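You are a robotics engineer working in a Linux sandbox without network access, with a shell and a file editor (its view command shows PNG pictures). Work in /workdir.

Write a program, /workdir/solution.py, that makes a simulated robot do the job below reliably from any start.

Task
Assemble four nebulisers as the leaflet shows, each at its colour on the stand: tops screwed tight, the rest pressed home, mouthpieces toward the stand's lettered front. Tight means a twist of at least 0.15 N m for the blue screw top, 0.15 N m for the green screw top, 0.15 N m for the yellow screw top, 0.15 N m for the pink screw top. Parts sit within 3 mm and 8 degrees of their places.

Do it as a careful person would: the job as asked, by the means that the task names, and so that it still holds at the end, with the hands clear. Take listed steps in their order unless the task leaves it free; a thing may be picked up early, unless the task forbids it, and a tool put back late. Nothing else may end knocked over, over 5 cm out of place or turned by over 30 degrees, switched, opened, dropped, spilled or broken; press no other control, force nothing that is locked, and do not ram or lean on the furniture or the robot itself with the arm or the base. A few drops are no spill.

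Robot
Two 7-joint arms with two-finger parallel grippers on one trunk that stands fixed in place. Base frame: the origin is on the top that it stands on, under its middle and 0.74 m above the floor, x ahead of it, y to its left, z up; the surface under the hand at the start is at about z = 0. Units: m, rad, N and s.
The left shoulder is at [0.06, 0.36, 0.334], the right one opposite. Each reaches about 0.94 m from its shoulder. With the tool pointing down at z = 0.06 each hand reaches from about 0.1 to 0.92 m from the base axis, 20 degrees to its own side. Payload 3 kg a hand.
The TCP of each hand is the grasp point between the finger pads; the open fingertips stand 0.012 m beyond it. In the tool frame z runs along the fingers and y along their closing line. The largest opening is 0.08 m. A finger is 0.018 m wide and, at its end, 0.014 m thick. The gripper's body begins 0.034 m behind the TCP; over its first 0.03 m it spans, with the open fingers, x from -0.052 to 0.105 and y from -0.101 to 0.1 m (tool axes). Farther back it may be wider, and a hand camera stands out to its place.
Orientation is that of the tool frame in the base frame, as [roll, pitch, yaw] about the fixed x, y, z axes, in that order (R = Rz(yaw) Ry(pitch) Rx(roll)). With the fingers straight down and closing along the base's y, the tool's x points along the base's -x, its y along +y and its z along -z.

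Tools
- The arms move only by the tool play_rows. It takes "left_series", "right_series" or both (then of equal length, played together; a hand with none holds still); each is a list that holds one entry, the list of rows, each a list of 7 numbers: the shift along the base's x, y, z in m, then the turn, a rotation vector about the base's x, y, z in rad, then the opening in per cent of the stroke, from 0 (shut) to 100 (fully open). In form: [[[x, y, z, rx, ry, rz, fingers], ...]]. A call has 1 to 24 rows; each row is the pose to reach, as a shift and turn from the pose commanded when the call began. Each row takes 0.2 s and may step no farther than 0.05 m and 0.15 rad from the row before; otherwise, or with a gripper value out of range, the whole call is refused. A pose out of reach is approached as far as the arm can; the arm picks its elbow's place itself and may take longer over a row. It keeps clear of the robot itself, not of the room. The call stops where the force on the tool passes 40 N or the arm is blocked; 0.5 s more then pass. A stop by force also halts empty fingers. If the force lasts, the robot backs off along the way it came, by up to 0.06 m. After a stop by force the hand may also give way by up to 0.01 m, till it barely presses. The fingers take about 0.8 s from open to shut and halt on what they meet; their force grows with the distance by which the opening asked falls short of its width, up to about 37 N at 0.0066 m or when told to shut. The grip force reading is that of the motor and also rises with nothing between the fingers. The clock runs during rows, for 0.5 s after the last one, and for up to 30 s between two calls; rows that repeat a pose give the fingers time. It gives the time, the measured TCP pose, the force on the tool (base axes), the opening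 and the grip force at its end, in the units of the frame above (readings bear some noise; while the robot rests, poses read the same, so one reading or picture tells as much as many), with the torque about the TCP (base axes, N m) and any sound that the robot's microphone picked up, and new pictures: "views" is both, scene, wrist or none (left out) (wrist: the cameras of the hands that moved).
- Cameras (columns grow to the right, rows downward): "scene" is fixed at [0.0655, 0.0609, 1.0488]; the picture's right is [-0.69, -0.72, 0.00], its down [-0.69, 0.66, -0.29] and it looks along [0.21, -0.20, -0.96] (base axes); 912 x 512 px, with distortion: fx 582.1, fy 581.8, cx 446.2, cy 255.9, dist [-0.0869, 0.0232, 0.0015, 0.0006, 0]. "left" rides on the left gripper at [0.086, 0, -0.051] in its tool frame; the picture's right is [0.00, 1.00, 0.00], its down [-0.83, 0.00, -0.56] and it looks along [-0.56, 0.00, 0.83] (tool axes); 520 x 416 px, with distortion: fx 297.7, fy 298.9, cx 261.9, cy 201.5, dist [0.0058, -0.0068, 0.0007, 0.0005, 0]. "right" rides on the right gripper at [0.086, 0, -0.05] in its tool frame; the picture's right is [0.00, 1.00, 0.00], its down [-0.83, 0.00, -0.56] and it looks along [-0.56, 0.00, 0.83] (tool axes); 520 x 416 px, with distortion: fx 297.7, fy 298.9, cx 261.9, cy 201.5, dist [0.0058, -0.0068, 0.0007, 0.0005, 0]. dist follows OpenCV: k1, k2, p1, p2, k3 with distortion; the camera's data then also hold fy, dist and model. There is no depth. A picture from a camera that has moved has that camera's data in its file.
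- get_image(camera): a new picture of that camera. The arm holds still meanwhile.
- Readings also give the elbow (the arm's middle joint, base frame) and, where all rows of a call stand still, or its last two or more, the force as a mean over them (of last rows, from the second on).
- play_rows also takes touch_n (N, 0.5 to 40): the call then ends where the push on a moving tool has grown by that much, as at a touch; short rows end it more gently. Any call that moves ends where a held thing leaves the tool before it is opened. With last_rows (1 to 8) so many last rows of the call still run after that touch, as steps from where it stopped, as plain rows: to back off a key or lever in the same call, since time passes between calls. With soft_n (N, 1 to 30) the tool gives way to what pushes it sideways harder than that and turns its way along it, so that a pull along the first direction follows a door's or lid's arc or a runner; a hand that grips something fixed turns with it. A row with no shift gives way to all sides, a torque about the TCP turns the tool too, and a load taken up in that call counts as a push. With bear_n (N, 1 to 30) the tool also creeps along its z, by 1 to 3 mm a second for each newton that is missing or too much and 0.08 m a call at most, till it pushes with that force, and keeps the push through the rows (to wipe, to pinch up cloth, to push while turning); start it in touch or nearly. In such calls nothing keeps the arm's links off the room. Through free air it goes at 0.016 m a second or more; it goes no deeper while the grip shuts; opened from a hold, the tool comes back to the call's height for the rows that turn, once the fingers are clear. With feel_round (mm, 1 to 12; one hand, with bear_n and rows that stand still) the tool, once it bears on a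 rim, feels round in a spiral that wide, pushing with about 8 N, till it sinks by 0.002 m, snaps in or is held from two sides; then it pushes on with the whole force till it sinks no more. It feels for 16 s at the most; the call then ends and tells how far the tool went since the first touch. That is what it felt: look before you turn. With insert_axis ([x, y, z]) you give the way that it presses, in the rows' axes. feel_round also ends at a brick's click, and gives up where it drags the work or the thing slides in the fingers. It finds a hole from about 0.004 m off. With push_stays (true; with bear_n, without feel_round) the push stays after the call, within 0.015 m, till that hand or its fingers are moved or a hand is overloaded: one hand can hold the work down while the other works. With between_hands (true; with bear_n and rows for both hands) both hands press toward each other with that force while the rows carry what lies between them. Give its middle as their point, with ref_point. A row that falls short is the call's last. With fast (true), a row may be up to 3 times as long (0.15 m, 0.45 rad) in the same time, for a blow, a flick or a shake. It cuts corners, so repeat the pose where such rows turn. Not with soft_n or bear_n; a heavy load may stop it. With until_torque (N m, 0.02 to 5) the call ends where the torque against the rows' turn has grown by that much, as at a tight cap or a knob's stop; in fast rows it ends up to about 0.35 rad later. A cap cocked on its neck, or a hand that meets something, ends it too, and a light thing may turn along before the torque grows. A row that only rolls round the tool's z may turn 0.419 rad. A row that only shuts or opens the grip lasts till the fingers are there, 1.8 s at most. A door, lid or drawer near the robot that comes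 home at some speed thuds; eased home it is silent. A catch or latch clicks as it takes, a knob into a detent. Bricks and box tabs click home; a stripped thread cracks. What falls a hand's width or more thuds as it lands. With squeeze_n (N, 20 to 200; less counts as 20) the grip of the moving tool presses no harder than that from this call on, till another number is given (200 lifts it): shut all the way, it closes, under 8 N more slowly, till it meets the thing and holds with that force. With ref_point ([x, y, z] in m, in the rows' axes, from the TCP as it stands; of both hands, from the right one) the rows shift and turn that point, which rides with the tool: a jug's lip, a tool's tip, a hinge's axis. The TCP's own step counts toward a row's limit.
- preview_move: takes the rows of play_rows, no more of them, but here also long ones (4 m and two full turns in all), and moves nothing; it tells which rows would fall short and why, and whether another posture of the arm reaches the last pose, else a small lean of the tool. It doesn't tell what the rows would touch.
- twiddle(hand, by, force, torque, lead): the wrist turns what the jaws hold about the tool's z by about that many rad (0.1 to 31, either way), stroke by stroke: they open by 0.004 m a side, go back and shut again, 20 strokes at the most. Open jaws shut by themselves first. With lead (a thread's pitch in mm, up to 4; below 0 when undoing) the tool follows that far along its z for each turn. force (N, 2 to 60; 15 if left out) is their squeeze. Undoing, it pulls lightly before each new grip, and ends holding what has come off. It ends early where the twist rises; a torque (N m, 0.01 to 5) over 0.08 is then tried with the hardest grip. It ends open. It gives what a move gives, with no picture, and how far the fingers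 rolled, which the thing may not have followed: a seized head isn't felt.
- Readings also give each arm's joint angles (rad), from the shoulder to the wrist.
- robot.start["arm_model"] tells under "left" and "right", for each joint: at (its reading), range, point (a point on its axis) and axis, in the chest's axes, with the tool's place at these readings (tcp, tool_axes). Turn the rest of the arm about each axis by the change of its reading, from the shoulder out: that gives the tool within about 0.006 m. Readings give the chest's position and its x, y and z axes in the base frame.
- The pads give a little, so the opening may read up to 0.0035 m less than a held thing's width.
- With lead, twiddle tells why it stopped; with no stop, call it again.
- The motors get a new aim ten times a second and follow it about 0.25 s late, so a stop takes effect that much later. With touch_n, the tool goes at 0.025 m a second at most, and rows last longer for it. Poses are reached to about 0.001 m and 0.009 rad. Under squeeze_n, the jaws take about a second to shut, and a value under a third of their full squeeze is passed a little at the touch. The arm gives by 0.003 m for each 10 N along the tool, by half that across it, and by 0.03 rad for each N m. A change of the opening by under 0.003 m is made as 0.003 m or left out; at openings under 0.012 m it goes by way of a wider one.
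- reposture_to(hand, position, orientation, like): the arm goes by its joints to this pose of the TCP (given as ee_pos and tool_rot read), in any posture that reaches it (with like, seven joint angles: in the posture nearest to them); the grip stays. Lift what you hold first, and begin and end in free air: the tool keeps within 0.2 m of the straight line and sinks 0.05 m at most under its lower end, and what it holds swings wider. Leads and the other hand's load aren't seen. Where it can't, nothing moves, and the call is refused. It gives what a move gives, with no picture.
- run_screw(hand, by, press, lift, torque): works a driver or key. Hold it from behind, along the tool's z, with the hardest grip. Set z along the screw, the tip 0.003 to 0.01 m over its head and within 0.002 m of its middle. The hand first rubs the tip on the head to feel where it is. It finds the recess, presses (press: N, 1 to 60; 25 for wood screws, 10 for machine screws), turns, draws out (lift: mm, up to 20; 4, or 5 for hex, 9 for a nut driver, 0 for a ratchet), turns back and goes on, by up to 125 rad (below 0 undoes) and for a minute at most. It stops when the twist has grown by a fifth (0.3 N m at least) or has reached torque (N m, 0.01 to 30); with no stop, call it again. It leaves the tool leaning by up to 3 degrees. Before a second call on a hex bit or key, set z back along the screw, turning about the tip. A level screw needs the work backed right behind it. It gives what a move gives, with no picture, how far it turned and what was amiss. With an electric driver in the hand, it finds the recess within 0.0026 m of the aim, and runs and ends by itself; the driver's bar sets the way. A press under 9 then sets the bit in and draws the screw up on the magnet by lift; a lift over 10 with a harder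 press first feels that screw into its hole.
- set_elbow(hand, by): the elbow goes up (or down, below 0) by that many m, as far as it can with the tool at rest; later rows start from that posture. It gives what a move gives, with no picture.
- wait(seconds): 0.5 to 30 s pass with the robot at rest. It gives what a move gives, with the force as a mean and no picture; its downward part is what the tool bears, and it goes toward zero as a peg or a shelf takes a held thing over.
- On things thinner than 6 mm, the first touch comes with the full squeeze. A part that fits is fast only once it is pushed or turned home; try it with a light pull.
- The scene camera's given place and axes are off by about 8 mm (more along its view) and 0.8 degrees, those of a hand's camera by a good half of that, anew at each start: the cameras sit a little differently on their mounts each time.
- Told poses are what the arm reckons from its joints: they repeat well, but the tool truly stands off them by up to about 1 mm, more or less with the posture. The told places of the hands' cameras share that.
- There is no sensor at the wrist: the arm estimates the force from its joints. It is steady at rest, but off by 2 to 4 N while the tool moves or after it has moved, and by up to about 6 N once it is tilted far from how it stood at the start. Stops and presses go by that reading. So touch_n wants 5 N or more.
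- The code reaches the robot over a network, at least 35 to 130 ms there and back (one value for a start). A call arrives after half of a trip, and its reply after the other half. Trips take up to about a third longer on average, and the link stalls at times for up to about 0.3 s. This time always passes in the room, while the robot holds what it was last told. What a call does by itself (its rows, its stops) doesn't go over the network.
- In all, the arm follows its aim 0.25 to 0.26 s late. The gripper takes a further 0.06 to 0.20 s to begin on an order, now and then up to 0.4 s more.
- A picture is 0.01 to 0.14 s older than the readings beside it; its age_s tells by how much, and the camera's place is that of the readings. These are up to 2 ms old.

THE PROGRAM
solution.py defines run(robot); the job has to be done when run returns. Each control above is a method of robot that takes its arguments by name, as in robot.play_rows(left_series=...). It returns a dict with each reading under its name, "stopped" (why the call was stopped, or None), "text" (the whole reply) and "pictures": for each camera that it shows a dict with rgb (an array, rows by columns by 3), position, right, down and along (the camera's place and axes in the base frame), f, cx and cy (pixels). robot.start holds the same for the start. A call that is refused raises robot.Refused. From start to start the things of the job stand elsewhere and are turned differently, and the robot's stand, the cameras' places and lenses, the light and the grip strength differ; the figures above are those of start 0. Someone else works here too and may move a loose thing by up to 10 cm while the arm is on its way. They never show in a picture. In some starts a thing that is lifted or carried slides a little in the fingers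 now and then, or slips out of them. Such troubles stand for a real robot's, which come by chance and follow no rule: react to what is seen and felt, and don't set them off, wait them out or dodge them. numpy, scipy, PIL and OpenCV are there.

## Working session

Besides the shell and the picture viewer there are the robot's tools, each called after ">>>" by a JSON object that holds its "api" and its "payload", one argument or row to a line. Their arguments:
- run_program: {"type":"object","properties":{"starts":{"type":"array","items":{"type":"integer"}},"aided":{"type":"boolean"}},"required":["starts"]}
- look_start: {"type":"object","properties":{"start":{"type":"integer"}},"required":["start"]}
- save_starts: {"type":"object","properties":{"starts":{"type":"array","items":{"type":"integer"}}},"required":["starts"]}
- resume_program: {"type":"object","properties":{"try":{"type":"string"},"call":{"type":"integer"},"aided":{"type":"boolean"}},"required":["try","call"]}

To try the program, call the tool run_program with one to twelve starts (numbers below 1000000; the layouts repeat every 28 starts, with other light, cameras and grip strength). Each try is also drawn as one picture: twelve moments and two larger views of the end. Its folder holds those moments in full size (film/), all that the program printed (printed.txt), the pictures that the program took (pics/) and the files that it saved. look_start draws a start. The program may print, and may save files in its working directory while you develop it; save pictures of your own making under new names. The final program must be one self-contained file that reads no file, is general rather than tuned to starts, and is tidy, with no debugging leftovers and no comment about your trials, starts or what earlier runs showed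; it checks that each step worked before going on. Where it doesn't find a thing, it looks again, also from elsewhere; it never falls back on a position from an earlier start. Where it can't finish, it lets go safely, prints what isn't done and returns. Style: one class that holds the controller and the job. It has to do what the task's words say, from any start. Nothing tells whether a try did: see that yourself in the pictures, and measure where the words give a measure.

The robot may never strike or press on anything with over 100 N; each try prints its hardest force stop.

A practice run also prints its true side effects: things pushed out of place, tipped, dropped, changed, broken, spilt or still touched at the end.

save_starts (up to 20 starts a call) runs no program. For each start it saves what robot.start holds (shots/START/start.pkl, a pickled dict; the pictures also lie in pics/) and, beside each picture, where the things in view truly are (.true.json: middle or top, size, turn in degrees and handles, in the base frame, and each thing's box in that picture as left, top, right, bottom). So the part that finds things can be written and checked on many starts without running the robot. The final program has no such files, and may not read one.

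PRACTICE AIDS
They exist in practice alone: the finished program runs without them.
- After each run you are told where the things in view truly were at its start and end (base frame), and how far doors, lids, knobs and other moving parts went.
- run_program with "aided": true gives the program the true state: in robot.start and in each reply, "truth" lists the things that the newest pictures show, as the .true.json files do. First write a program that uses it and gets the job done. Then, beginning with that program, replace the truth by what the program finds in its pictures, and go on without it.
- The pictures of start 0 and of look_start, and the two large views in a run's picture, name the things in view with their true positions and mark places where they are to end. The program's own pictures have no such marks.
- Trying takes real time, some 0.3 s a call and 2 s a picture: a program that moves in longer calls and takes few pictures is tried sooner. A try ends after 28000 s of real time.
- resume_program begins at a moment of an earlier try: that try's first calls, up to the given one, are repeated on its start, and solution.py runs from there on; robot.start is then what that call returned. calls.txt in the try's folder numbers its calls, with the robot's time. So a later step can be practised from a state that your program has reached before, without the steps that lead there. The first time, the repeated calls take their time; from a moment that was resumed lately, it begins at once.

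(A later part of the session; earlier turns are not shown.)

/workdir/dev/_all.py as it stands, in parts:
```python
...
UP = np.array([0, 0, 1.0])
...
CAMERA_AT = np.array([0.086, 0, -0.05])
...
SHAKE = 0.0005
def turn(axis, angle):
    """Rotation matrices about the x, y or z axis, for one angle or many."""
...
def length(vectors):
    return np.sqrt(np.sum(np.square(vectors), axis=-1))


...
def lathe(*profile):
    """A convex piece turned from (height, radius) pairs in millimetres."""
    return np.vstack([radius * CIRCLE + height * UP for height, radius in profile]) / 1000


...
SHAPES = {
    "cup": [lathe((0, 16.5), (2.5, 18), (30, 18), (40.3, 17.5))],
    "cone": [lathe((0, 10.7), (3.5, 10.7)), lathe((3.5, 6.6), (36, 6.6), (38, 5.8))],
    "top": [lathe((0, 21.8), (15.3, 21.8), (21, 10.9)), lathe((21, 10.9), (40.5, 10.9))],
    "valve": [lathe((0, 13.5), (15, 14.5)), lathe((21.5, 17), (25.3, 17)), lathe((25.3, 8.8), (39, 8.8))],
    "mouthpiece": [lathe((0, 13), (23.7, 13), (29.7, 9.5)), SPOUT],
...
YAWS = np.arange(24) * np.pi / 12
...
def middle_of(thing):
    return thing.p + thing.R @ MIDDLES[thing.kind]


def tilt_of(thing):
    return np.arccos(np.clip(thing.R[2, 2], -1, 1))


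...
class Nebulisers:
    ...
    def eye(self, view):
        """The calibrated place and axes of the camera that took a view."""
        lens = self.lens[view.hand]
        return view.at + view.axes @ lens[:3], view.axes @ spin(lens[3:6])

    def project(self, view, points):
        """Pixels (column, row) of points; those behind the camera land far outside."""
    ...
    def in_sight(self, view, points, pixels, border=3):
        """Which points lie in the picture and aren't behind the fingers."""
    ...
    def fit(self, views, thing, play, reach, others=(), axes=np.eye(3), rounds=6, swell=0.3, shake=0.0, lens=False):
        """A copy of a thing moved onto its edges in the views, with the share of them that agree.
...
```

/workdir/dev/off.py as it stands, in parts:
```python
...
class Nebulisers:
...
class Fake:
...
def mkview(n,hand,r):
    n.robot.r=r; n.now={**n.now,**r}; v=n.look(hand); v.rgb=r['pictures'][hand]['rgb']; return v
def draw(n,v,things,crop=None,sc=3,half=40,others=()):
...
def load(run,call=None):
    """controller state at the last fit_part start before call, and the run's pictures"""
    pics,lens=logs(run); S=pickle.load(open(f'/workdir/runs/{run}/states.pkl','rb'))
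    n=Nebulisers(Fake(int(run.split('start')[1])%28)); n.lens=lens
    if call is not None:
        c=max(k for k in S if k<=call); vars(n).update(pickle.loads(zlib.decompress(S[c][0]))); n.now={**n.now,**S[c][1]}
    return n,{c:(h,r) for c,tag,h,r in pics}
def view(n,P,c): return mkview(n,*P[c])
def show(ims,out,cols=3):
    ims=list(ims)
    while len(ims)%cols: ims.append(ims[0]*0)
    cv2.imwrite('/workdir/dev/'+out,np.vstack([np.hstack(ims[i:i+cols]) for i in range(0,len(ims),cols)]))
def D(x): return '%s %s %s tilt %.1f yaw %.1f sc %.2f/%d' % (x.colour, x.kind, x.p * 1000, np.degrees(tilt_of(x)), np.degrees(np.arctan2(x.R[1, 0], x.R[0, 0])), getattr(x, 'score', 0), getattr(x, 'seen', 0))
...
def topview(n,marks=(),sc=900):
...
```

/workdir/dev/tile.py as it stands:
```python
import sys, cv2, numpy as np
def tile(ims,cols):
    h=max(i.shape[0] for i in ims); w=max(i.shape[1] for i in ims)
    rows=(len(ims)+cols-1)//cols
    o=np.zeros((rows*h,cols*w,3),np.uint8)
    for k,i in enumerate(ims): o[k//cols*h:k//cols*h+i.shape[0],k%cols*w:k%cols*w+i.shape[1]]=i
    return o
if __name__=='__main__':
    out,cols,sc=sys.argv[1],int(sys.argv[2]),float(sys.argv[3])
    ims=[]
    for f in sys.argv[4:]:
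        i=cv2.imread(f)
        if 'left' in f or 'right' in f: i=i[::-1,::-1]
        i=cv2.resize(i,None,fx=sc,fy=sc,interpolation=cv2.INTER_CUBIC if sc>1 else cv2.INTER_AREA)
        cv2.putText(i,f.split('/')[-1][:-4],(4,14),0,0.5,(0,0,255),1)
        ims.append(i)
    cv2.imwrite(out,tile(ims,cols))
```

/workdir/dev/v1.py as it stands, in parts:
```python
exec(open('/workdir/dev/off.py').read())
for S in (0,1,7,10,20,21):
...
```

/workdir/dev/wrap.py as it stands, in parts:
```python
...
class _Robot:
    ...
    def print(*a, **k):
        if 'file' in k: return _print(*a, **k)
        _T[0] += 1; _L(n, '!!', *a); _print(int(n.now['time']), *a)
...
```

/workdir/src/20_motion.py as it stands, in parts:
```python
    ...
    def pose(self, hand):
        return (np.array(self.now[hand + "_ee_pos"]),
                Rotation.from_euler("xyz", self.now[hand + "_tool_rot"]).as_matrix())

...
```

```bash
cd /workdir && for r in 026_start1 027_start1 033_start35 033_start49 034_start51; do echo == $r; grep -B2 -A5 "left the tool" runs/$r/trace.txt | cut -c1-220; done; for s in 33 44 45 46 47 51 37; do echo == $s; ls runs/034_start$s | tr '\n' ' '; grep -h "DROP" runs/034_start$s/trace.txt; tail -4 runs/034_start$s/trace.txt | cut -c1-200; done
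```

```text
== 026_start1
 213       REFUSED reposture_to right [0.309, -0.142, 0.159] [-0.65, 0.55, 1.21, 2.36, -0.13, 1.44, 0.57] from [-0.63, -0.02, 1.57, 2.66, 0.05, 0.49, -2.16] it found no way there; nothing moved
 215       other posture [-0.94, -0.48, 1.61, 2.46, 0.7, 0.8, -0.09] [-0.21, 0.1, 1.1, 2.05, -0.11, 1.05, 0.84]
 215  469.0    > reposture_to r [] [425.3  63.4 317. ] F [0.9, -0.5, 0.3] w 0.0 q7 0.84 {'stopped': 'stopped (right hand): the held thing left the tool; the commanded pose is now the measured one', 'heard': 'thud', 'stop
 215  469.0 !! blue cup: a part slipped out of the fingers
 317  609.8 stock cpu 50 None stand [279.6  59.7  19.4] tilt 0.0 yaw -87.6 sc 0.86/2580 missing [] {'left': array([ 0.9,  0.1,  6.1, -0.6, -0. ,  0.1,  0.2, -0.4, -0.7, -0.2]), 'right': array([ 4. , -4.3,  8. ,  0.5,  0.
== 027_start1
  90  135.1   refit blue cup [355.8 394.5   2.1] tilt 0.0 yaw -90.0 sc 0.91/227 
  90  135.1       truth blue nebuliser cup [355. 395.  25.] [0.004, 0.045] -90.0 0
  93  139.3    > play_rows l [] [355.4 394.8 102.6] F [0.0, -0.9, -1.7] w 0.0 q7 -1.54 {'stopped': 'stopped in row 4 (left hand): the held thing left the tool; the commanded pose is now the measured one', 'stopped in row
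  93  139.3 !! blue cup: a part slipped out of the fingers
 130  181.9 stock cpu 14 None stand [279.3  59.5  21.6] tilt 0.0 yaw -87.7 sc 0.88/670 missing [] {'left': array([ 1. ,  0.1,  6.3, -0.6,  0. ,  0.1,  0.1, -0.2, -0.9, -0.2]), 'right': array([ 4.1, -4.3,  8.3,  0.5,  0.1
 130  181.9 == cup blue
 130  181.9   way way left lean 0.00 cost 2.1+1.3 take [355.9 394.2  33. ] put [274.8 171.9  52.6] 
 136  204.4   refit blue cup [355.7 396.6   2.5] tilt 0.0 yaw 90.0 sc 0.95/120 
== 033_start35
 126  190.4   refit off 0.3 green cup [ 355.7 -334.     3.4] tilt 0.0 yaw -0.0 sc 0.90/120 truth-est [-0.7 -1.   1.4] z [0.004, 0.045] yaw -90.0 tilt 0
 131  197.8   grip True green cup [ 0.1 -0.  29.6] tilt 180.0 yaw -120.0 sc 0.94/260 w 0.0360
 132  198.9    > play_rows r [] [ 355.5 -335.   102.9] F [0.3, -0.1, -0.9] w 0.0 q7 -1.76 {'stopped': 'stopped in row 4 (right hand): the held thing left the tool', 'stopped in row 4 (right hand)': 'the held thing left t
 132  198.9 !! green cup: a part slipped out of the fingers
 168  243.3 stock cpu 16 None stand [276.9 -48.8  21.7] tilt 0.0 yaw -89.9 sc 0.83/856 bay 0.489 -0.048 missing [] ycup:0.95 pmas:0.95 gcup:0.92 ymas:0.92 gtop:0.86 bmou:0.85 pcup:0.85 gval:0.82 gmou:0.80 yval:0.80 pval:
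 168  243.3 == cup green
 168  243.3   way way right lean 0.00 cost 2.1+1.2 take [ 353.2 -328.9   33. ] put [276.8 -11.3  52.7] 
 178  272.8   refit off 2.2 green cup [ 354.  -330.9    3.1] tilt 0.0 yaw -0.0 sc 0.93/120 truth-est [-1.   0.9  1.7] z [0.004, 0.045] yaw -90.0 tilt 0
== 033_start49
  99  156.9   refit off 0.1 blue cup [337.8 387.4   3.1] tilt 0.0 yaw -0.0 sc 0.90/113 truth-est [ 0.2 -0.4  1.8] z [0.004, 0.045] yaw -92.0 tilt 0
 104  164.2   grip True blue cup [-0.2 -0.2 30.5] tilt 179.6 yaw 135.0 sc 0.92/261 w 0.0350
 105  165.6    > play_rows l [] [337.7 387.6 102.9] F [0.5, -0.8, -0.5] w 0.0199 q7 -1.77 {'stopped': 'stopped in row 4 (left hand): the held thing left the tool', 'stopped in row 4 (left hand)': 'the held thing left the
 105  165.6 !! blue cup: a part slipped out of the fingers
 146  219.1 stock cpu 19 None stand [288.7  43.9  22.1] tilt 0.0 yaw -109.8 sc 0.87/776 bay 0.477 0.120 missing [] ycup:0.98 gcup:0.96 ymas:0.96 bcup:0.93 pmas:0.93 ptop:0.91 ytop:0.90 pcup:0.89 btop:0.88 bmou:0.87 gtop:
 146  219.1 == cup blue
 146  219.1   way way left lean 0.00 cost 2.7+1.1 take [337.  382.8  33. ] put [326.8 149.8  53.1] 
 156  248.7   refit off 1.1 blue cup [337.3 383.7   3.5] tilt 0.0 yaw 0.0 sc 0.96/120 truth-est [-0.3 -0.7  1.3] z [0.004, 0.045] yaw -91.0 tilt 0
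== 034_start51
 133  200.7   refit off 0.3 green cup [ 355.  -234.6    3. ] tilt 0.0 yaw -0.0 sc 0.85/120 truth-est [-0.  -0.4  1.8] z [0.004, 0.045] yaw -90.0 tilt 0
 139  208.4   grip True green cup [ 0.4 -0.2 30.2] tilt 179.7 yaw -90.1 sc 0.90/277 w 0.0359
 140  209.6    > play_rows r [] [ 354.8 -234.7  103.1] F [0.1, -0.1, -1.6] w 0.0 q7 -1.99 {'stopped': 'stopped in row 4 (right hand): the held thing left the tool', 'stopped in row 4 (right hand)': 'the held thing left t
 140  209.6 !! green cup: a part slipped out of the fingers
 178  254.1   doubts [[404, -236, 21]] ['green cup [ 423.9 -235.    20.9] tilt 89.5 yaw -96.5 sc 0.94/279']
 190  286.6   doubts [[272, -175, 29], [404, -236, 21]] ['green mouthpiece [ 279.1 -175.4    3. ] tilt 0.0 yaw -91.2 sc 0.63/470', 'green cup [ 424.  -235.2   21. ] tilt 89.5 yaw -124.7 sc 0.98/466']
 190  286.6 stock cpu 34 None stand [276.8  48.3  20.9] tilt 0.0 yaw 161.7 sc 0.92/894 bay 0.480 0.048 missing [] ycup:0.96 pcup:0.94 gtop:0.94 ymas:0.93 pmas:0.92 ptop:0.87 bval:0.84 yval:0.84 ytop:0.81 pval:0.80 btop:0
 190  286.6 == cup green
== 33
pics printed.txt solution.py trace.txt  281  424.9 DROP tilt pink cup [ 276.4 -389.5   86.4] tilt 35.1 yaw -0.1 sc 0.83/302
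 460  683.7 DROP over white cone [ 258.5 -156.1  106.1] tilt 0.2 yaw 69.7 sc 0.83/153
 733 1221.4    > play_rows l ['touch_n'] [ 155.7 -112.1   17. ] F [0.9, 2.1, 0.2] w 0.0121 q7 -0.96 {'stopped': 'stopped in row 19 (left hand): touch', 'stopped in row 19 (left hand)': 'touch'}
 737 1226.3   refit off 2.5 white cone [177.9 -98.7  12.5] tilt 95.6 yaw 59.9 sc 0.80/129 truth-est [-0.7 -0.6 -1.6] z [-0.008, 0.025] yaw -73.0 tilt 96
 737 1226.3   set_down None 
 737 1226.3 == cone pink
== 44
pics printed.txt solution.py trace.txt  260  380.5 DROP plain white cone [283.  398.7  76.5] tilt 0.1 yaw 0.0 sc 0.76/168
 402  587.6 DROP plain blue top [435.3 349.1  89.4] tilt 0.1 yaw 0.0 sc 0.93/277
 787 1140.7 == top blue
 787 1140.7   way way left lean 0.00 cost 1.8+1.1 take [441.5 347.6  40. ] put [125.6  33.8  93.2] 
 798 1190.7    refit FAILED blue top [441.4 350.4   6.6] tilt 0.0 yaw -0.0 sc 0.39/132 truth [('blue screw top', [0.439, 0.349, 0.029], 16)]
 798 1190.7 !! blue top: a part is not where it was
== 45
pics printed.txt solution.py trace.txt  163  259.8 DROP tilt yellow cup [377.  285.7  82.8] tilt 23.4 yaw 2.2 sc 0.95/127
 659 1083.5    > play_rows r ['touch_n'] [354.9  59.3  27.2] F [1.2, -1.5, 0.2] w 0.0352 q7 -2.11 {'stopped': 'stopped in row 19 (right hand): touch', 'stopped in row 19 (right hand)': 'touch'}
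 663 1088.6   refit off 2.3 yellow cup [352.9  59.8   1. ] tilt 0.0 yaw 179.9 sc 0.92/120 truth-est [ 0.1 -0.8 -0.1] z [0.0, 0.041] yaw -30.0 tilt 180
 663 1088.6   set_down None 
 663 1088.6   put_aside None 
== 46
pics printed.txt solution.py trace.txt   94  158.7 DROP tilt blue cup [362.6 311.7  84.6] tilt 35.8 yaw -2.6 sc 0.94/274
 549  956.8 DROP tilt yellow top [242.  290.4  88.5] tilt 30.6 yaw -3.9 sc 0.80/270
 607 1048.0   way None 
 607 1048.0   way None 
 607 1048.0 !! yellow top: the part is out of reach
 644 1105.3   doubts [[138, 274, 21], [238, 0, 69]] ['yellow top [140.  256.   29.9] tilt 114.9 yaw -81.5 sc 0.92/168']
== 47
pics printed.txt solution.py trace.txt  338  510.4 DROP tilt white cone [ 226.8 -379.5   84.3] tilt 38.5 yaw 3.4 sc 0.72/192
 531  870.4   doubts [[461, -165, 12], [464, 404, 23], [462, -286, 12]] ['white cone [ 459.3 -146.1   14. ] tilt 95.8 yaw 111.0 sc 0.57/142']
 570  953.5   doubts [[465, -293, 12], [312, 20, 31], [261, -86, 32]] []
 604 1018.5   doubts [[310, 24, 32], [464, 398, 13], [465, -293, 12]] []
 614       other posture [-0.58, 0.0, 0.47, 2.57, 0.06, 0.8, 0.15] [-0.06, 0.0, -0.04, 2.56, 0.07, 0.8, 0.14]
== 51
pics printed.txt solution.py trace.txt  252  403.2 DROP tilt green cup [151.9 -74.2  74.1] tilt 23.4 yaw -145.0 sc 0.98/466
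 497  754.5 DROP tilt white cone [ 236.8 -383.3   85. ] tilt 41.1 yaw -8.0 sc 0.85/185
 538  808.5   doubts [[448, 331, 13], [409, -1, 35], [493, 73, 12]] ['white cone [448.9 349.6  13.9] tilt 94.2 yaw 62.4 sc 0.62/186']
 578  890.9   doubts [[327, 221, 22], [430, -175, 23], [493, 72, 13], [467, -162, 12], [449, 337, 14]] ['green valve [326.6 221.1   3. ] tilt 0.0 yaw 0.0 sc 0.64/299', 'blue valve [ 430.1 -174.9    3.
 612  954.5   doubts [[468, -291, 13], [467, -162, 12], [449, 332, 12]] []
 646 1035.9   doubts [[327, 222, 22], [267, 349, 23], [355, -176, 23], [249, 293, 29], [466, -290, 12], [467, -159, 14], [238, 204, 13]] ['green valve [327.3 221.8   3. ] tilt 0.0 yaw -0.0 sc 0.65/336
== 37
calls.txt film film.png pics printed.txt solution.py trace.txt  381  548.9 DROP over white cone [227.8  39.7 105.5] tilt 0.2 yaw -128.1 sc 0.84/119
 526  781.1   doubts [[462, -163, 12], [462, -294, 13], [442, 387, 12]] ['white cone [ 460.5 -144.3   14. ] tilt 96.8 yaw 51.0 sc 0.63/142']
 541       other posture [-0.36, 0.01, 0.53, 2.56, -0.05, 0.8, -0.09] [0.05, 0.01, 0.11, 2.56, -0.04, 0.8, -0.1]
 562  855.8   doubts [[438, 383, 12], [465, -292, 12], [467, -161, 13]] []
 596  919.8   doubts [[438, 383, 12], [264, 209, 13], [356, 216, 12]] []
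```

```bash
cd /workdir && cat > /tmp/a.py <<'E'
exec(open('/workdir/dev/off.py').read())
n,P=load('034_start31',231)
cup=[p for p in n.parts if tilt_of(p)>0.3][0]
ims=[]
for c in sorted(P):
    if 183<c<=340:
        v=view(n,P,c); m=middle_of(cup)
        px=n.project(v,m[None])
        if n.in_sight(v,m[None],px,25)[0]:
            d=length(v.at-m)
            im=draw(n,v,[],m,sc=4,half=45); cv2.putText(im,'%d %.2f'%(c,d),(5,20),0,0.7,(0,0,0),2); ims.append((d,im))
print(len(ims))
show([im for d,im in sorted(ims,key=lambda x:x[0])[:12]],'a.png',4)
cv2.imwrite('/workdir/dev/b.png',topview(n,[middle_of(cup)]))
E
python /tmp/a.py
```

```text
19
```

View /workdir/dev/a.png

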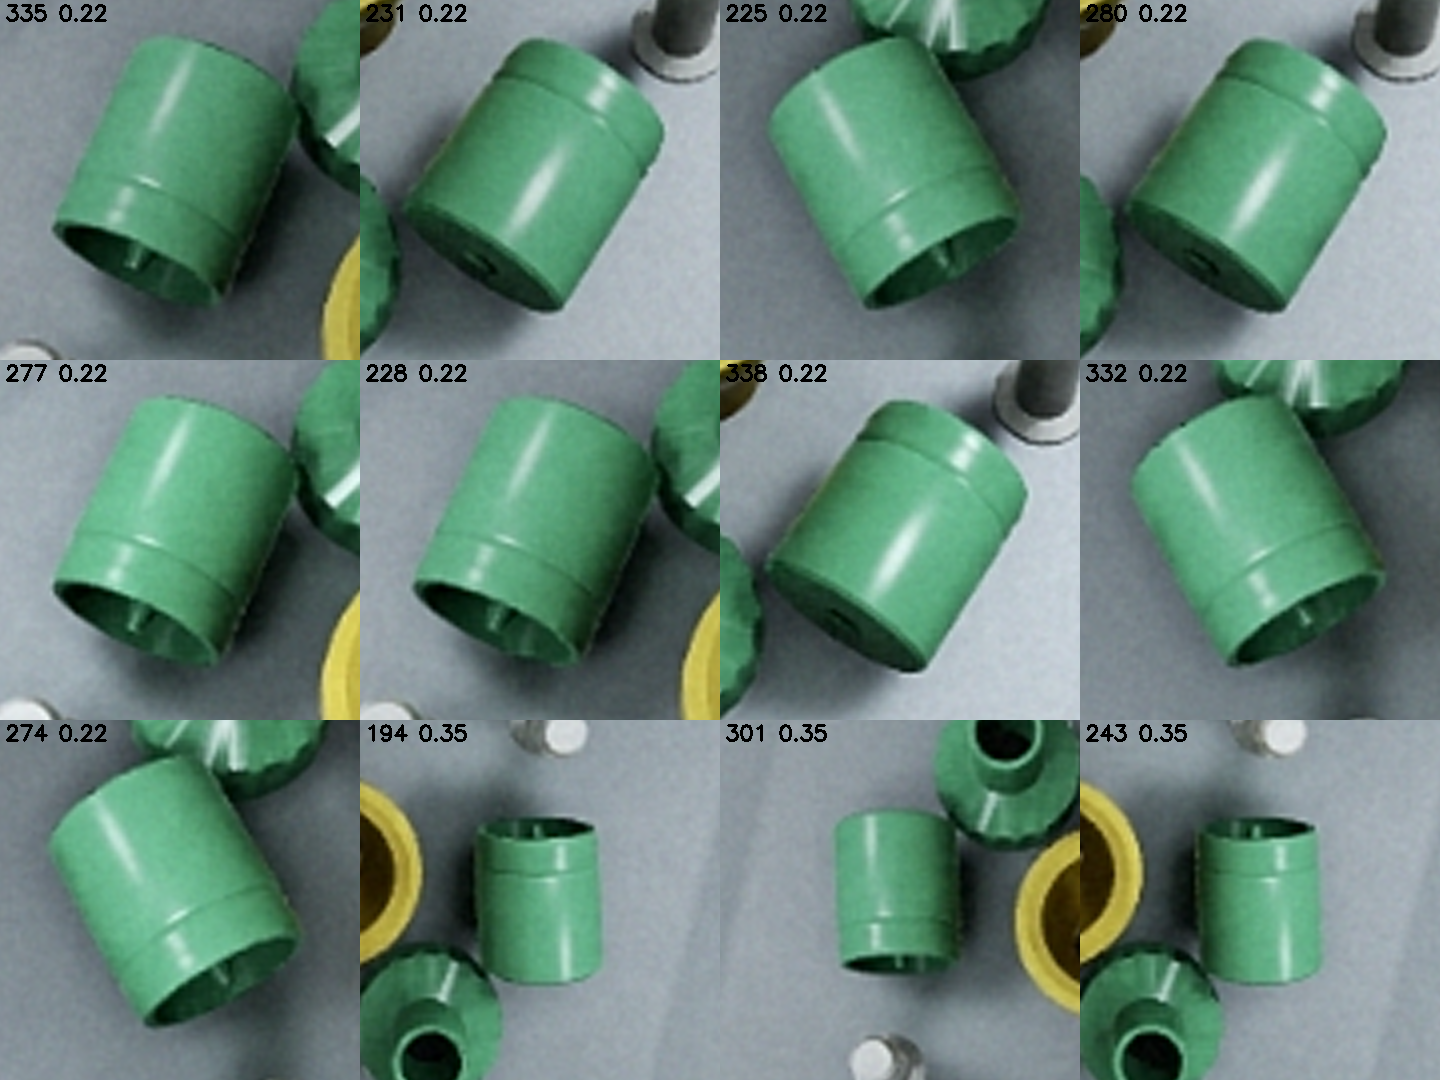

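```bash
cd /workdir && ls runs/034_start45/pics | tail -8; ls runs/034_start45/pics | wc -l; grep -n "cup\b" runs/034_start45/trace.txt | grep -v stock | tail -32 | cut -c1-190
```

```text
745_left.json
745_left.png
748_left.json
748_left.png
751_left.json
751_left.png
754_left.json
754_left.png
274
36: 143  229.2   judge green cup [261.9 -80.2  22.9] tilt 0.8 yaw 137.1 sc 0.94/112 off [-0.6 -0.3  1.6] truth-est [-0.1  0.1 -0.1] z [0.022, 0.063] yaw 17.0 tilt 0
37: 143  229.2 == cup yellow
39: 155  248.9   refit off 1.8 yellow cup [417.1 267.    2.8] tilt 0.0 yaw -0.0 sc 0.78/120 truth-est [ 0.9 -0.   2. ] z [0.004, 0.045] yaw -84.0 tilt 0
40: 157  250.1   refit off 0.4 yellow cup [417.2 266.8   3.1] tilt 0.0 yaw -0.0 sc 0.82/120 truth-est [0.8 0.2 1.8] z [0.004, 0.045] yaw -84.0 tilt 0
41: 161  256.9   grip True yellow cup [ 0.1 -0.2 29.4] tilt 179.7 yaw -30.0 sc 0.95/127 w 0.0357
42: 163  259.8 DROP tilt yellow cup [377.  285.7  82.8] tilt 23.4 yaw 2.2 sc 0.95/127
43: 166  263.9 !! yellow cup: a part slipped out of the fingers
44: 203  309.3   doubts [[336, 309, 21]] ['yellow cup [353.1 298.4  21. ] tilt 89.8 yaw -145.8 sc 0.97/264']
45: 214  341.7   doubts [[335, 309, 21]] ['yellow cup [317.8 319.   21. ] tilt 89.5 yaw -106.4 sc 0.97/462']
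47: 214  341.7 == cup yellow
49: 222  371.5   refit off 1.7 yellow cup [317.4 319.7  22.1] tilt 88.5 yaw -77.1 sc 0.83/96 truth-est [ 0.2  0.5 -0.6] z [-0.003, 0.047] yaw -120.0 tilt 90
50: 224  372.8   refit off 0.2 yellow cup [317.5 319.7  21.7] tilt 87.8 yaw -79.9 sc 0.83/103 truth-est [ 0.2  0.5 -0.5] z [-0.003, 0.047] yaw -120.0 tilt 90
51: 226  377.3   grip True yellow cup [-15.5   0.1  22.6] tilt 120.6 yaw 5.3 sc 0.97/462 w 0.0350
55: 239  399.5   refit off 2.6 yellow cup [355.3  56.8   1.5] tilt 0.0 yaw 116.9 sc 0.92/120 truth-est [-0.3  0.2 -0.6] z [0.0, 0.041] yaw -6.0 tilt 179
57: 239  399.5 == cup yellow
59: 247  410.7   refit off 1.9 yellow cup [354.2  57.8   0.5] tilt 0.0 yaw 116.9 sc 0.86/120 truth-est [ 0.8 -0.8  0.4] z [0.0, 0.041] yaw -6.0 tilt 180
60: 249  411.9   refit off 0.0 yellow cup [354.2  57.9   0.5] tilt 0.0 yaw 116.9 sc 0.92/120 truth-est [ 0.8 -0.9  0.4] z [0.0, 0.041] yaw -6.0 tilt 180
61: 252  417.4   grip True yellow cup [ 0.  0. 30.] tilt 179.8 yaw -149.7 sc 0.97/462 w 0.0355
129: 345  572.7 !! yellow cup: the part would not go on
132: 355  590.2   refit off 2.8 yellow cup [354.8  60.1   0.5] tilt 0.0 yaw 149.4 sc 0.93/120 truth-est [ 1.2 -0.1  0.4] z [0.0, 0.041] yaw 28.0 tilt 180
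136: 391  631.6 == cup yellow
138: 402  661.9   refit off 3.5 yellow cup [356.3  60.   -0.2] tilt 0.0 yaw 0.0 sc 0.92/120 truth-est [-0.3 -0.   1. ] z [0.0, 0.041] yaw 28.0 tilt 180
139: 404  663.1   refit off 0.1 yellow cup [356.3  60.1  -0.1] tilt 0.0 yaw 0.0 sc 0.96/120 truth-est [-0.3 -0.1  0.9] z [0.0, 0.041] yaw 28.0 tilt 180
140: 406  667.6   grip True yellow cup [ 0.2  0.  30.3] tilt 179.8 yaw 180.0 sc 0.93/255 w 0.0353
204: 496  813.0 !! yellow cup: the part would not go on
207: 506  828.8   refit off 3.1 yellow cup [379.1 -13.4   0.1] tilt 0.0 yaw 120.3 sc 0.86/120 truth-est [ 0.9 -0.6  0.7] z [0.0, 0.042] yaw 150.0 tilt 179
211: 542  870.4 == cup yellow
213: 550  894.4   refit off 3.2 yellow cup [380.5 -13.6   0.6] tilt 0.0 yaw -0.0 sc 0.91/120 truth-est [-1.5 -0.4  0.3] z [0.0, 0.041] yaw 150.0 tilt 180
214: 552  895.6   refit off 0.3 yellow cup [380.6 -13.7   0.3] tilt 0.0 yaw -0.0 sc 0.96/120 truth-est [-1.6 -0.3  0.5] z [0.0, 0.041] yaw 150.0 tilt 180
215: 555  901.3   grip True yellow cup [ 0.3 -0.  29.8] tilt 179.9 yaw -179.8 sc 0.89/200 w 0.0352
282: 650 1066.8 !! yellow cup: the part would not go on
286: 663 1088.6   refit off 2.3 yellow cup [352.9  59.8   1. ] tilt 0.0 yaw 179.9 sc 0.92/120 truth-est [ 0.1 -0.8 -0.1] z [0.0, 0.041] yaw -30.0 tilt 180
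```

```bash
cd /workdir && grep -n -A45 "DROP.*valve" runs/034_start30/trace.txt | cut -c1-230 | head -60
```

```text
298: 861 1576.2 DROP tilt yellow valve [ 301.6 -188.7  120.5] tilt 49.0 yaw -0.2 sc 0.82/292
299- 862 1577.8    > play_rows r [] [ 321.7 -188.9  137.7] F [-0.2, -2.6, 1.6] w 0.0799 q7 0.17 {'heard': 'thud'}
300- 864 1581.6 !! yellow valve: a part slipped out of the fingers
301- 903 1636.7   doubts [[369, -189, 23]] ['yellow valve [ 368.9 -188.2   42.2] tilt 178.4 yaw -179.9 sc 0.73/225']
302- 915 1664.0   doubts [[370, -189, 23]] ['yellow valve [ 369.4 -189.5   42.3] tilt 177.5 yaw -174.6 sc 0.70/354']
303- 915 1664.0 stock cpu 16 None stand [225.1 100.6  21.9] tilt 0.0 yaw 7.3 sc 0.83/1631 bay 0.486 0.069 missing [] pmas:0.92 ymas:0.88 bmou:0.87 pval:0.85 gmou:0.78 yval:0.70(177)
304- 915 1664.0 == valve yellow
305- 915 1664.0   way way right lean 0.93 cost 0.8+3.1 take [ 369.7 -188.6   32.3] put [315.7 -30.5  19.6] cpu 17
306- 923 1700.7   refit off 5.2 yellow valve [ 369.9 -188.4   47.5] tilt 177.5 yaw -178.2 sc 0.78/99 truth-est [ 0.4  0.2 -4. ] z [0.004, 0.043] yaw -89.0 tilt 180
307- 923 1700.7   grip False  w 0.0456
308- 923 1700.7 == valve yellow
309- 923 1700.7   way way right lean 0.75 cost 0.4+4.7 take [ 369.6 -189.2   35.4] put [315.5 -36.2  20.3] cpu 16
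310- 931 1731.0   refit off 0.8 yellow valve [ 370.5 -188.9   48.2] tilt 178.3 yaw 178.4 sc 0.88/100 truth-est [ 0.1 -0.1 -4.7] z [0.004, 0.043] yaw -89.0 tilt 180
311- 933 1732.5   refit off 0.3 yellow valve [ 370.1 -189.1   48.5] tilt 179.1 yaw 177.6 sc 0.91/131 truth-est [ 0.1 -0.2 -5. ] z [0.004, 0.043] yaw -89.0 tilt 180
312- 936 1739.0   grip True yellow valve [ 8.  -0.2 -9.3] tilt 42.3 yaw 35.4 sc 0.70/354 w 0.0324
313- 940 1746.9   in_hand px 5.2 sc 0.72/118 mid [-5.2  0.1  5.1] -> [-6.3  0.1  6. ] tilt 111.0 -> 108.3 truth (array([-8.2,  0. ,  8.7]), 111)
314- 943 1750.0   in_hand px 2.1 sc 0.74/117 mid [-6.3  0.1  6. ] -> [-6.5  0.   5.8] tilt 111.0 -> 110.0 truth (array([-8.3,  0.6,  9.2]), 113)
315- 945 1756.0    > play_rows r ['touch_n'] [316.7 -35.8  23. ] F [-1.0, -2.3, 1.8] w 0.0324 q7 -2.53 {'stopped': 'stopped in row 17 (right hand): touch', 'stopped in row 17 (right hand)': 'touch'}
316- 949 1761.0   refit off 9.7 yellow valve [319.9 -33.   27.7] tilt 108.7 yaw -71.5 sc 0.80/117 truth-est [-1.9 -2.2 -4.4] z [-0.014, 0.048] yaw 75.0 tilt 124
317- 949 1761.0   set_down None 
318- 949 1761.0 == valve yellow
319- 949 1761.0   way None 
320- 949 1761.0   way way left lean 0.00 cost 0.7+0.7 take [300.5 -28.5  24. ] put [475.2 540.   20.4] 
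321- 961 1787.0    refit FAILED yellow valve [318.9 -31.9  27.9] tilt 120.0 yaw -49.7 sc 0.40/119 truth [('yellow valve chamber', [0.3, -0.031, 0.017], 124)]
322- 961 1787.0 !! yellow valve: a part is not where it was
323- 999 1839.4   doubts [[307, -29, 23]] ['yellow valve [307.8 -28.6  42.2] tilt 178.3 yaw 178.3 sc 0.58/227']
324-1008 1859.3   doubts [[308, -30, 23]] ['yellow valve [308.8 -28.8  42.5] tilt 176.3 yaw -177.8 sc 0.56/339']
325-1008 1859.3 stock cpu 14 None stand [225.6 100.9  22. ] tilt 0.0 yaw 7.1 sc 0.80/1532 bay 0.489 0.069 missing [] pmas:0.94 ymas:0.92 pval:0.89 bmou:0.88 gmou:0.76 yval:0.56(176)
326-1008 1859.3 == valve yellow
327-1008 1859.3   way way right lean 0.93 cost 0.9+3.8 take [307.7 -29.6  32.4] put [383.7 -70.   18.7] cpu 17
328-1016 1898.1   refit off 3.1 yellow valve [307.8 -29.6  39.4] tilt 178.0 yaw -179.9 sc 0.52/94 truth-est [-7.5 -2.1 -3. ] z [-0.014, 0.048] yaw 75.0 tilt 124
329-1018 1899.5    refit FAILED yellow valve [307.4 -29.6  38.9] tilt 177.9 yaw -180.0 sc 0.38/131 truth [('yellow valve chamber', [0.3, -0.031, 0.017], 124)]
330-1018 1899.5 !! yellow valve: a part is not where it was
331-1057 1957.4   doubts [[307, -29, 22]] []
332-1069 1985.8   doubts [[308, -29, 23]] ['yellow valve [308.5 -28.8  42.4] tilt 176.9 yaw -172.3 sc 0.52/337']
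333-1069 1985.8 stock cpu 15 None stand [225.5 100.5  22.3] tilt 0.0 yaw 7.3 sc 0.86/1552 bay 0.489 0.069 missing [] ymas:0.95 pmas:0.93 bmou:0.87 pval:0.85 gmou:0.82 yval:0.52(176)
334-1069 1985.8 == valve yellow
335-1069 1985.8   way way left lean -0.50 cost 0.8+4.5 take [307.6 -29.5  32.8] put [389.8 539.8  21.1] cpu 16
336-1081 2031.8    refit FAILED yellow valve [310.4 -30.4  44.2] tilt 171.9 yaw -178.4 sc 0.24/132 truth [('yellow valve chamber', [0.3, -0.031, 0.017], 124)]
337-1081 2031.8 !! yellow valve: a part is not where it was
338-1118 2082.7   doubts [[307, -29, 22]] ['yellow valve [307.2 -29.1   3. ] tilt 0.0 yaw -0.0 sc 0.51/215']
339-1127 2102.5   doubts [[308, -30, 23]] ['yellow valve [309.  -28.8  42.5] tilt 176.1 yaw 176.8 sc 0.55/334']
340-1127 2102.5 stock cpu 14 None stand [225.7 100.8  22. ] tilt 0.0 yaw 7.1 sc 0.76/1530 bay 0.486 0.069 missing [] pmas:0.97 ymas:0.93 bmou:0.86 pval:0.82 gmou:0.76 yval:0.55(176)
341-1127 2102.5 == valve yellow
342-1127 2102.5   way way left lean 0.93 cost 1.0+3.4 take [307.9 -29.6  26.9] put [479.4 540.2  18.7] cpu 18
343-1139 2150.5    refit FAILED yellow valve [306.  -29.6  39.4] tilt 176.6 yaw 176.3 sc 0.16/96 truth [('yellow valve chamber', [0.3, -0.031, 0.017], 124)]
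```

```bash
cd /workdir && cat > /tmp/a.py <<'E'
exec(open('/workdir/dev/off.py').read())
n,P=load('034_start30',949)
ims=[]
for (lo,hi,m) in ((903,932,np.array([.37,-.189,.023])),(948,1130,np.array([.3,-.031,.017]))):
  L=[]
  for c in sorted(P):
    if lo<c<=hi:
        v=view(n,P,c)
        px=n.project(v,m[None])
        if n.in_sight(v,m[None],px,25)[0]:
            d=length(v.at-m)
            h=int(0.034*298/d)
            im=cv2.resize(draw(n,v,[],m,sc=4,half=h),(300,300),interpolation=cv2.INTER_AREA); cv2.putText(im,'%d %.2f'%(c,d),(5,20),0,0.7,(0,0,0),2); L.append((d,im))
  L=sorted(L,key=lambda x:x[0])
  ims+=[im for d,im in (L[:5] if lo<940 else L[:5]+L[10:15])]
show(ims,'a.png',5)
E
python /tmp/a.py
```

```text
(no output)
```

View /workdir/dev/a.png

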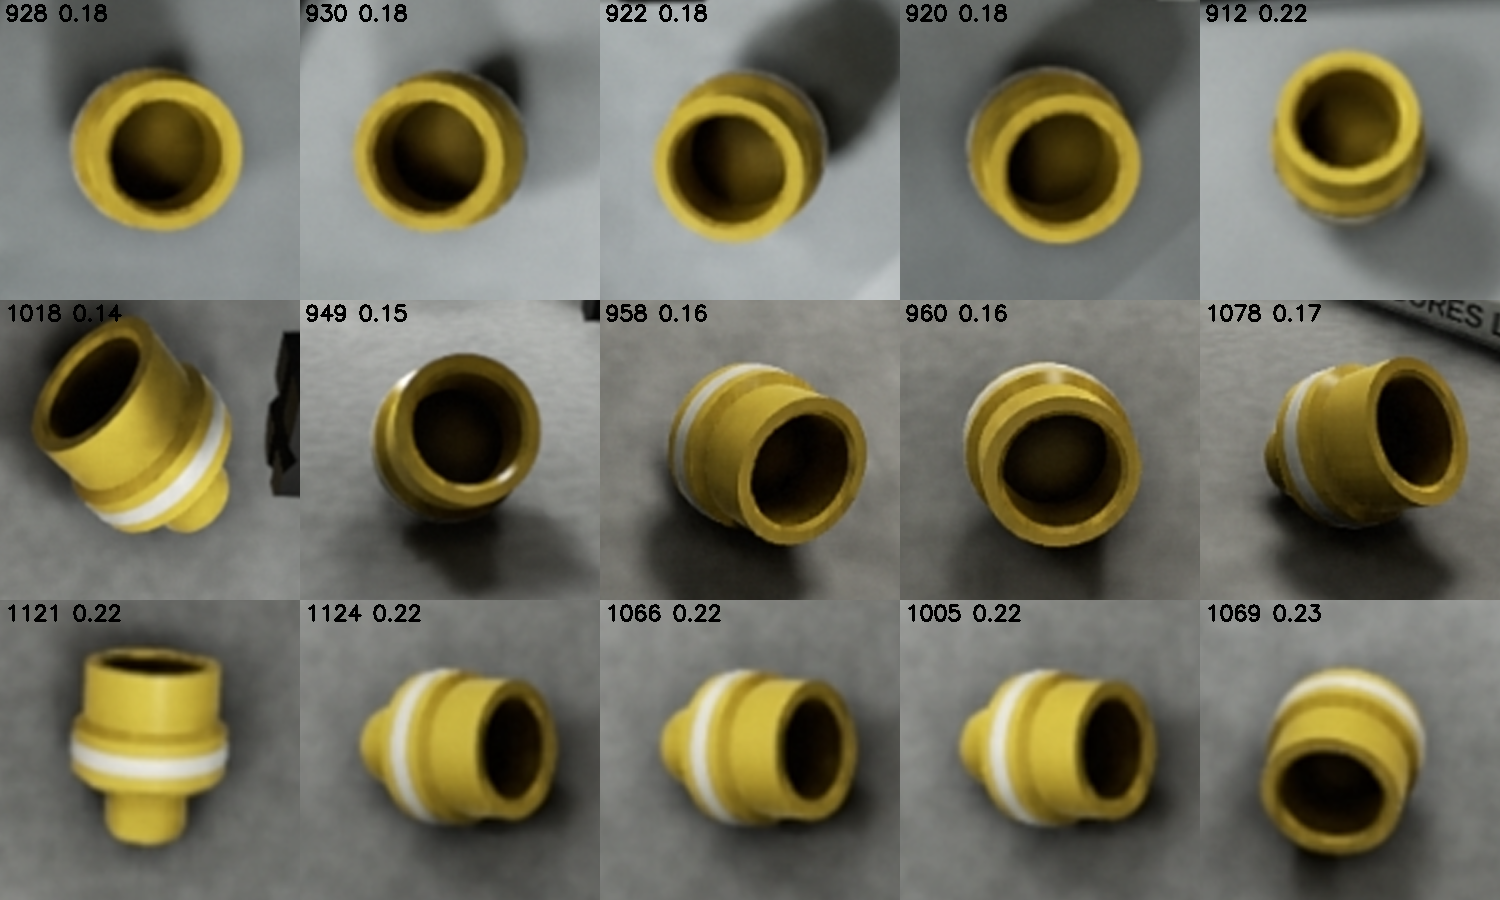

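```bash
cd /workdir && cat > /tmp/a.py <<'E'
exec(open('/workdir/dev/off.py').read())
n,P=load('034_start30',949)
old=SHAPES['valve']
new=[lathe((0, 14.3), (14.5, 14.5)), lathe((14.5,14.5),(16.5, 17), (25.3, 17), (26.3,15)), lathe((26.3, 9), (38, 9), (39,8))]
vs=[view(n,P,c) for c in (1018,958,1078,1121,1124,1069)]
m=np.array([.3,-.031,.017])
ims=[]
for sh in (old,new):
    SHAPES['valve']=sh
    best=None
    for yaw in YAWS:
        R=turn('z',yaw)@turn('y',np.radians(124))
        t=Record(kind='valve',colour='yellow',p=m-R@[0,0,0.0195],R=R)
        f=n.fit(vs,t,[.002,.002,.002,0.02,0.02,.3],0.003,shake=SHAKE)
        if best is None or f.score>best.score: best=f
    print(D(best),middle_of(best)*1000)
    for v in vs:
        d=length(v.at-m); h=int(0.03*298/d)
        ims.append(cv2.resize(draw(n,v,[best],m,sc=5,half=h),(300,300),interpolation=cv2.INTER_AREA))
show(ims,'a.png',6)
E
python /tmp/a.py
```

```text
yellow valve [316.22 -27.    28.69] tilt 123.7 yaw 14.0 sc 0.65/679 [300.45 -30.83  17.88]
yellow valve [315.66 -27.09  28.69] tilt 124.1 yaw 15.1 sc 0.82/662 [299.99 -30.96  17.75]
```

View /workdir/dev/a.png

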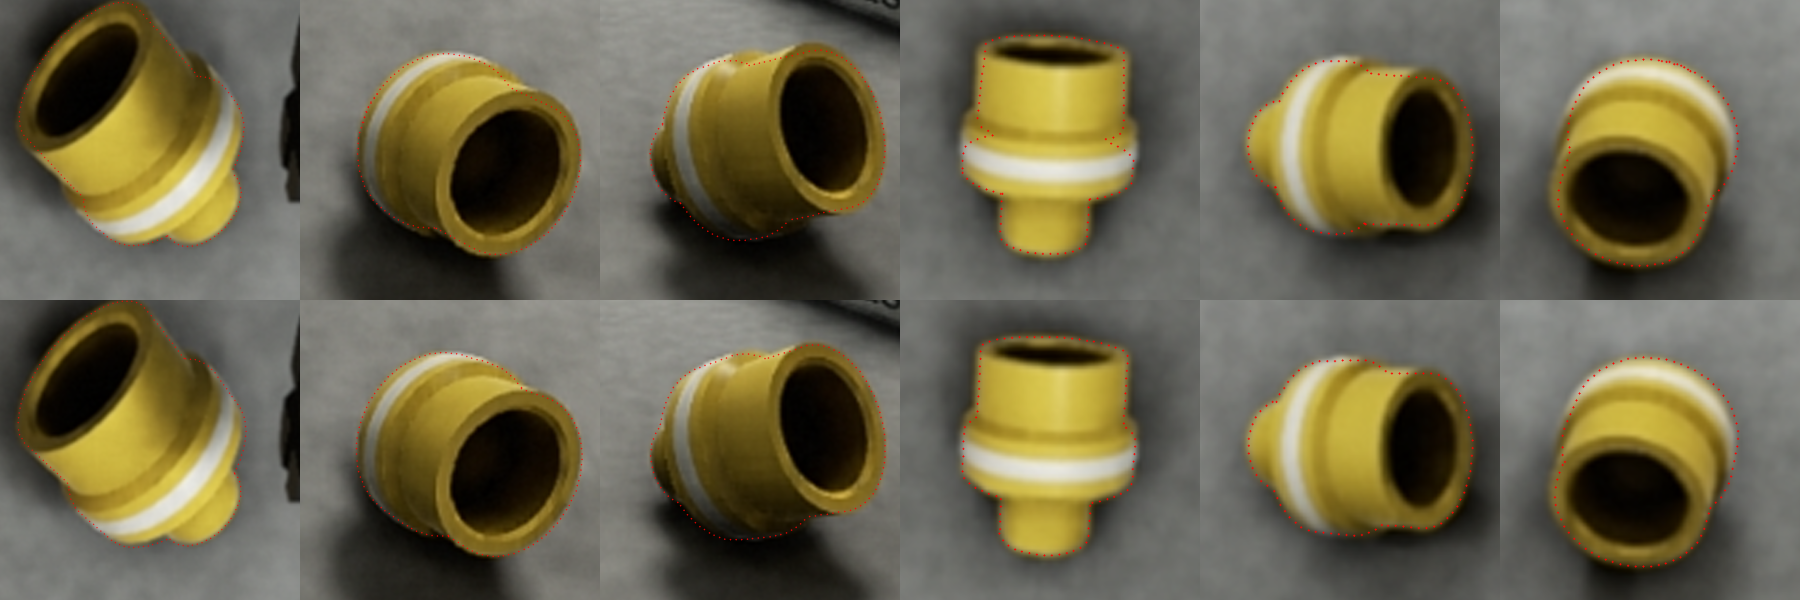

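```bash
cd /workdir && cat > /tmp/a.py <<'E'
exec(open('/workdir/dev/off.py').read())
shapes={'old':SHAPES['valve'],
'a':[lathe((0, 14.3), (14.5, 14.5)), lathe((14.5,14.5),(16.5, 17), (25.3, 17), (26.3,15)), lathe((26.3, 9), (38, 9), (39,8))],
'b':[lathe((0, 14.3), (15, 14.5)), lathe((15,14.5),(17, 17), (25.3, 17)), lathe((25.3, 8.8), (39, 8.8))],
'c':[lathe((0, 14.3), (15, 14.5)), lathe((15,14.5),(17, 17), (25, 17),(28,9)), lathe((28, 8.9), (39, 8.9))],
'd':[lathe((0, 14), (15, 14.5)), lathe((15,14.5),(17, 16.7), (25.3, 17)), lathe((25.3, 8.8), (39, 8.8))],
}
data=[]
for run in ('033_start28','033_start34','033_start36','033_start40','033_start42'):
    n,P=load(run,3000); n.parts=[]; 
    for c in sorted(P):
        h,r=P[c]
        T=[t for t in r.get('truth',[]) if 'valve' in t['name']]
        cam=np.array(r['pictures'][h]['position'])
        for t in T:
            d=length(cam-t['centre'])
            if t['tilt']<2 and (d<0.19 or (c<60 and c%3==0)) and r[h+'_grip_width']>0.038 and t['centre'][2]<0.03:
                v=view(n,P,c); m=np.array(t['centre'])
                if n.in_sight(v,m[None],n.project(v,m[None]),25)[0]: data.append((n,v,t,d<0.19))
print(len(data),sum(x[3] for x in data))
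for k,sh in shapes.items():
    SHAPES['valve']=sh
    for close in (True,False):
        E=[]
        for n,v,t,cl in data:
            if cl!=close: continue
            m=np.array(t['centre']); m[2]=t['foot_top_z'][0]
            f=n.fit([v],Record(kind='valve',colour=t['name'].split()[0],p=m,R=np.eye(3)),[.01,.01,.002,0,0,0],0.003,swell=0.6)
            e=(f.p-m)*1000; u=(m-v.at)*[1,1,0]; u/=length(u)
            E.append([e@u,e@np.cross(UP,u),e[2],f.score])
        E=np.array(E); print(k,close,E.mean(0),E.std(0),np.percentile(E[:,3],10))
E
python /tmp/a.py
```

```text
91 75
old True [-0.41 -0.04  0.21  0.71] [0.88 0.51 0.67 0.11] 0.5638157894736842
old False [-0.86  0.31  0.01  0.78] [0.79 0.43 0.08 0.08] 0.6807909604519774
a True [ 0.33 -0.07 -0.2   0.66] [0.85 0.51 0.65 0.13] 0.4845867731107684
a False [-0.63  0.31 -0.05  0.78] [0.84 0.44 0.12 0.06] 0.7144878324844369
b True [ 0.27 -0.06 -0.23  0.73] [0.68 0.52 0.53 0.12] 0.5419899785254115
b False [-0.68  0.31 -0.05  0.78] [0.85 0.44 0.11 0.06] 0.7192982456140351
c True [ 0.27 -0.06 -0.2   0.75] [0.66 0.52 0.49 0.11] 0.556060606060606
c False [-0.58  0.3  -0.04  0.79] [0.85 0.43 0.1  0.06] 0.7190241228070176
d True [-0.1  -0.06  0.01  0.73] [0.8  0.5  0.53 0.12] 0.5412698412698412
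d False [-0.78  0.31 -0.02  0.78] [0.83 0.43 0.09 0.06] 0.7225523486134692
```

```bash
cd /workdir && cat runs/034_start45/pics/748_left.json; cat > /tmp/a.py <<'E'
exec(open('/workdir/dev/off.py').read())
import json
from PIL import Image
def rawviews(run,lo,hi,n):
    out={}
    for f in sorted(glob.glob(f'/workdir/runs/{run}/pics/*.png')):
        c,h=os.path.basename(f)[:-4].split('_'); c=int(c)
        if h!='scene' and lo<=c<=hi:
            j=json.load(open(f[:-3]+'json')); j['rgb']=np.array(Image.open(f).convert('RGB'))
            A=np.stack([j[a] for a in('right','down','along')],1); u,_,vt=np.linalg.svd(A); A=u@vt
            C=np.array([[0,1,0],[-.83,0,-.56],[-.56,0,.83]]).T; u,_,vt=np.linalg.svd(C); C=u@vt
            R=A@C.T; p=np.array(j['position'])-R@CAMERA_AT
            out[c]=mkview(n,h,{'pictures':{h:j},h+'_ee_pos':p,h+'_tool_rot':Rotation.from_matrix(R).as_euler('xyz'),h+'_grip_width':0.08})
    return out
n=Nebulisers(Fake(45%28))
ims=[]
for lo,hi,m in ((10,60,[.418,.267,.025]),(145,158,[.418,.267,.025]),(236,250,[.355,.057,.02]),(356,402,[.355,.06,.02])):
    m=np.array(m); L=[]
    for c,v in rawviews('034_start45',lo,hi,n).items():
        if n.in_sight(v,m[None],n.project(v,m[None]),25)[0]:
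            d=length(v.at-m); h=int(0.04*298/d)
            im=cv2.resize(draw(n,v,[],m,sc=4,half=h),(240,240),interpolation=cv2.INTER_AREA); cv2.putText(im,'%d %.2f'%(c,d),(5,20),0,0.7,(0,0,0),2); L.append((d,im))
    L=[im for d,im in sorted(L,key=lambda x:x[0])[:6]]
    ims+=L+[L[0]*0]*(6-len(L))
show(ims,'a.png',6)
E
python /tmp/a.py
```

```text
{"position": [0.3801, 0.4101, 0.363], "right": [0.8644, 0.5028, -0.0017], "down": [0.5028, -0.8644, 0.0002], "along": [-0.0013, -0.001, -1.0], "f": 297.7, "cx": 261.9, "cy": 201.5, "fy": 298.9, "dist": [0.0058, -0.0068, 0.0007, 0.0005, 0], "model": "radial", "age_s": 0.035}Traceback (most recent call last):
  File "/tmp/a.py", line 24, in <module>
    ims+=L+[L[0]*0]*(6-len(L))
            ~^^^
IndexError: list index out of range
```

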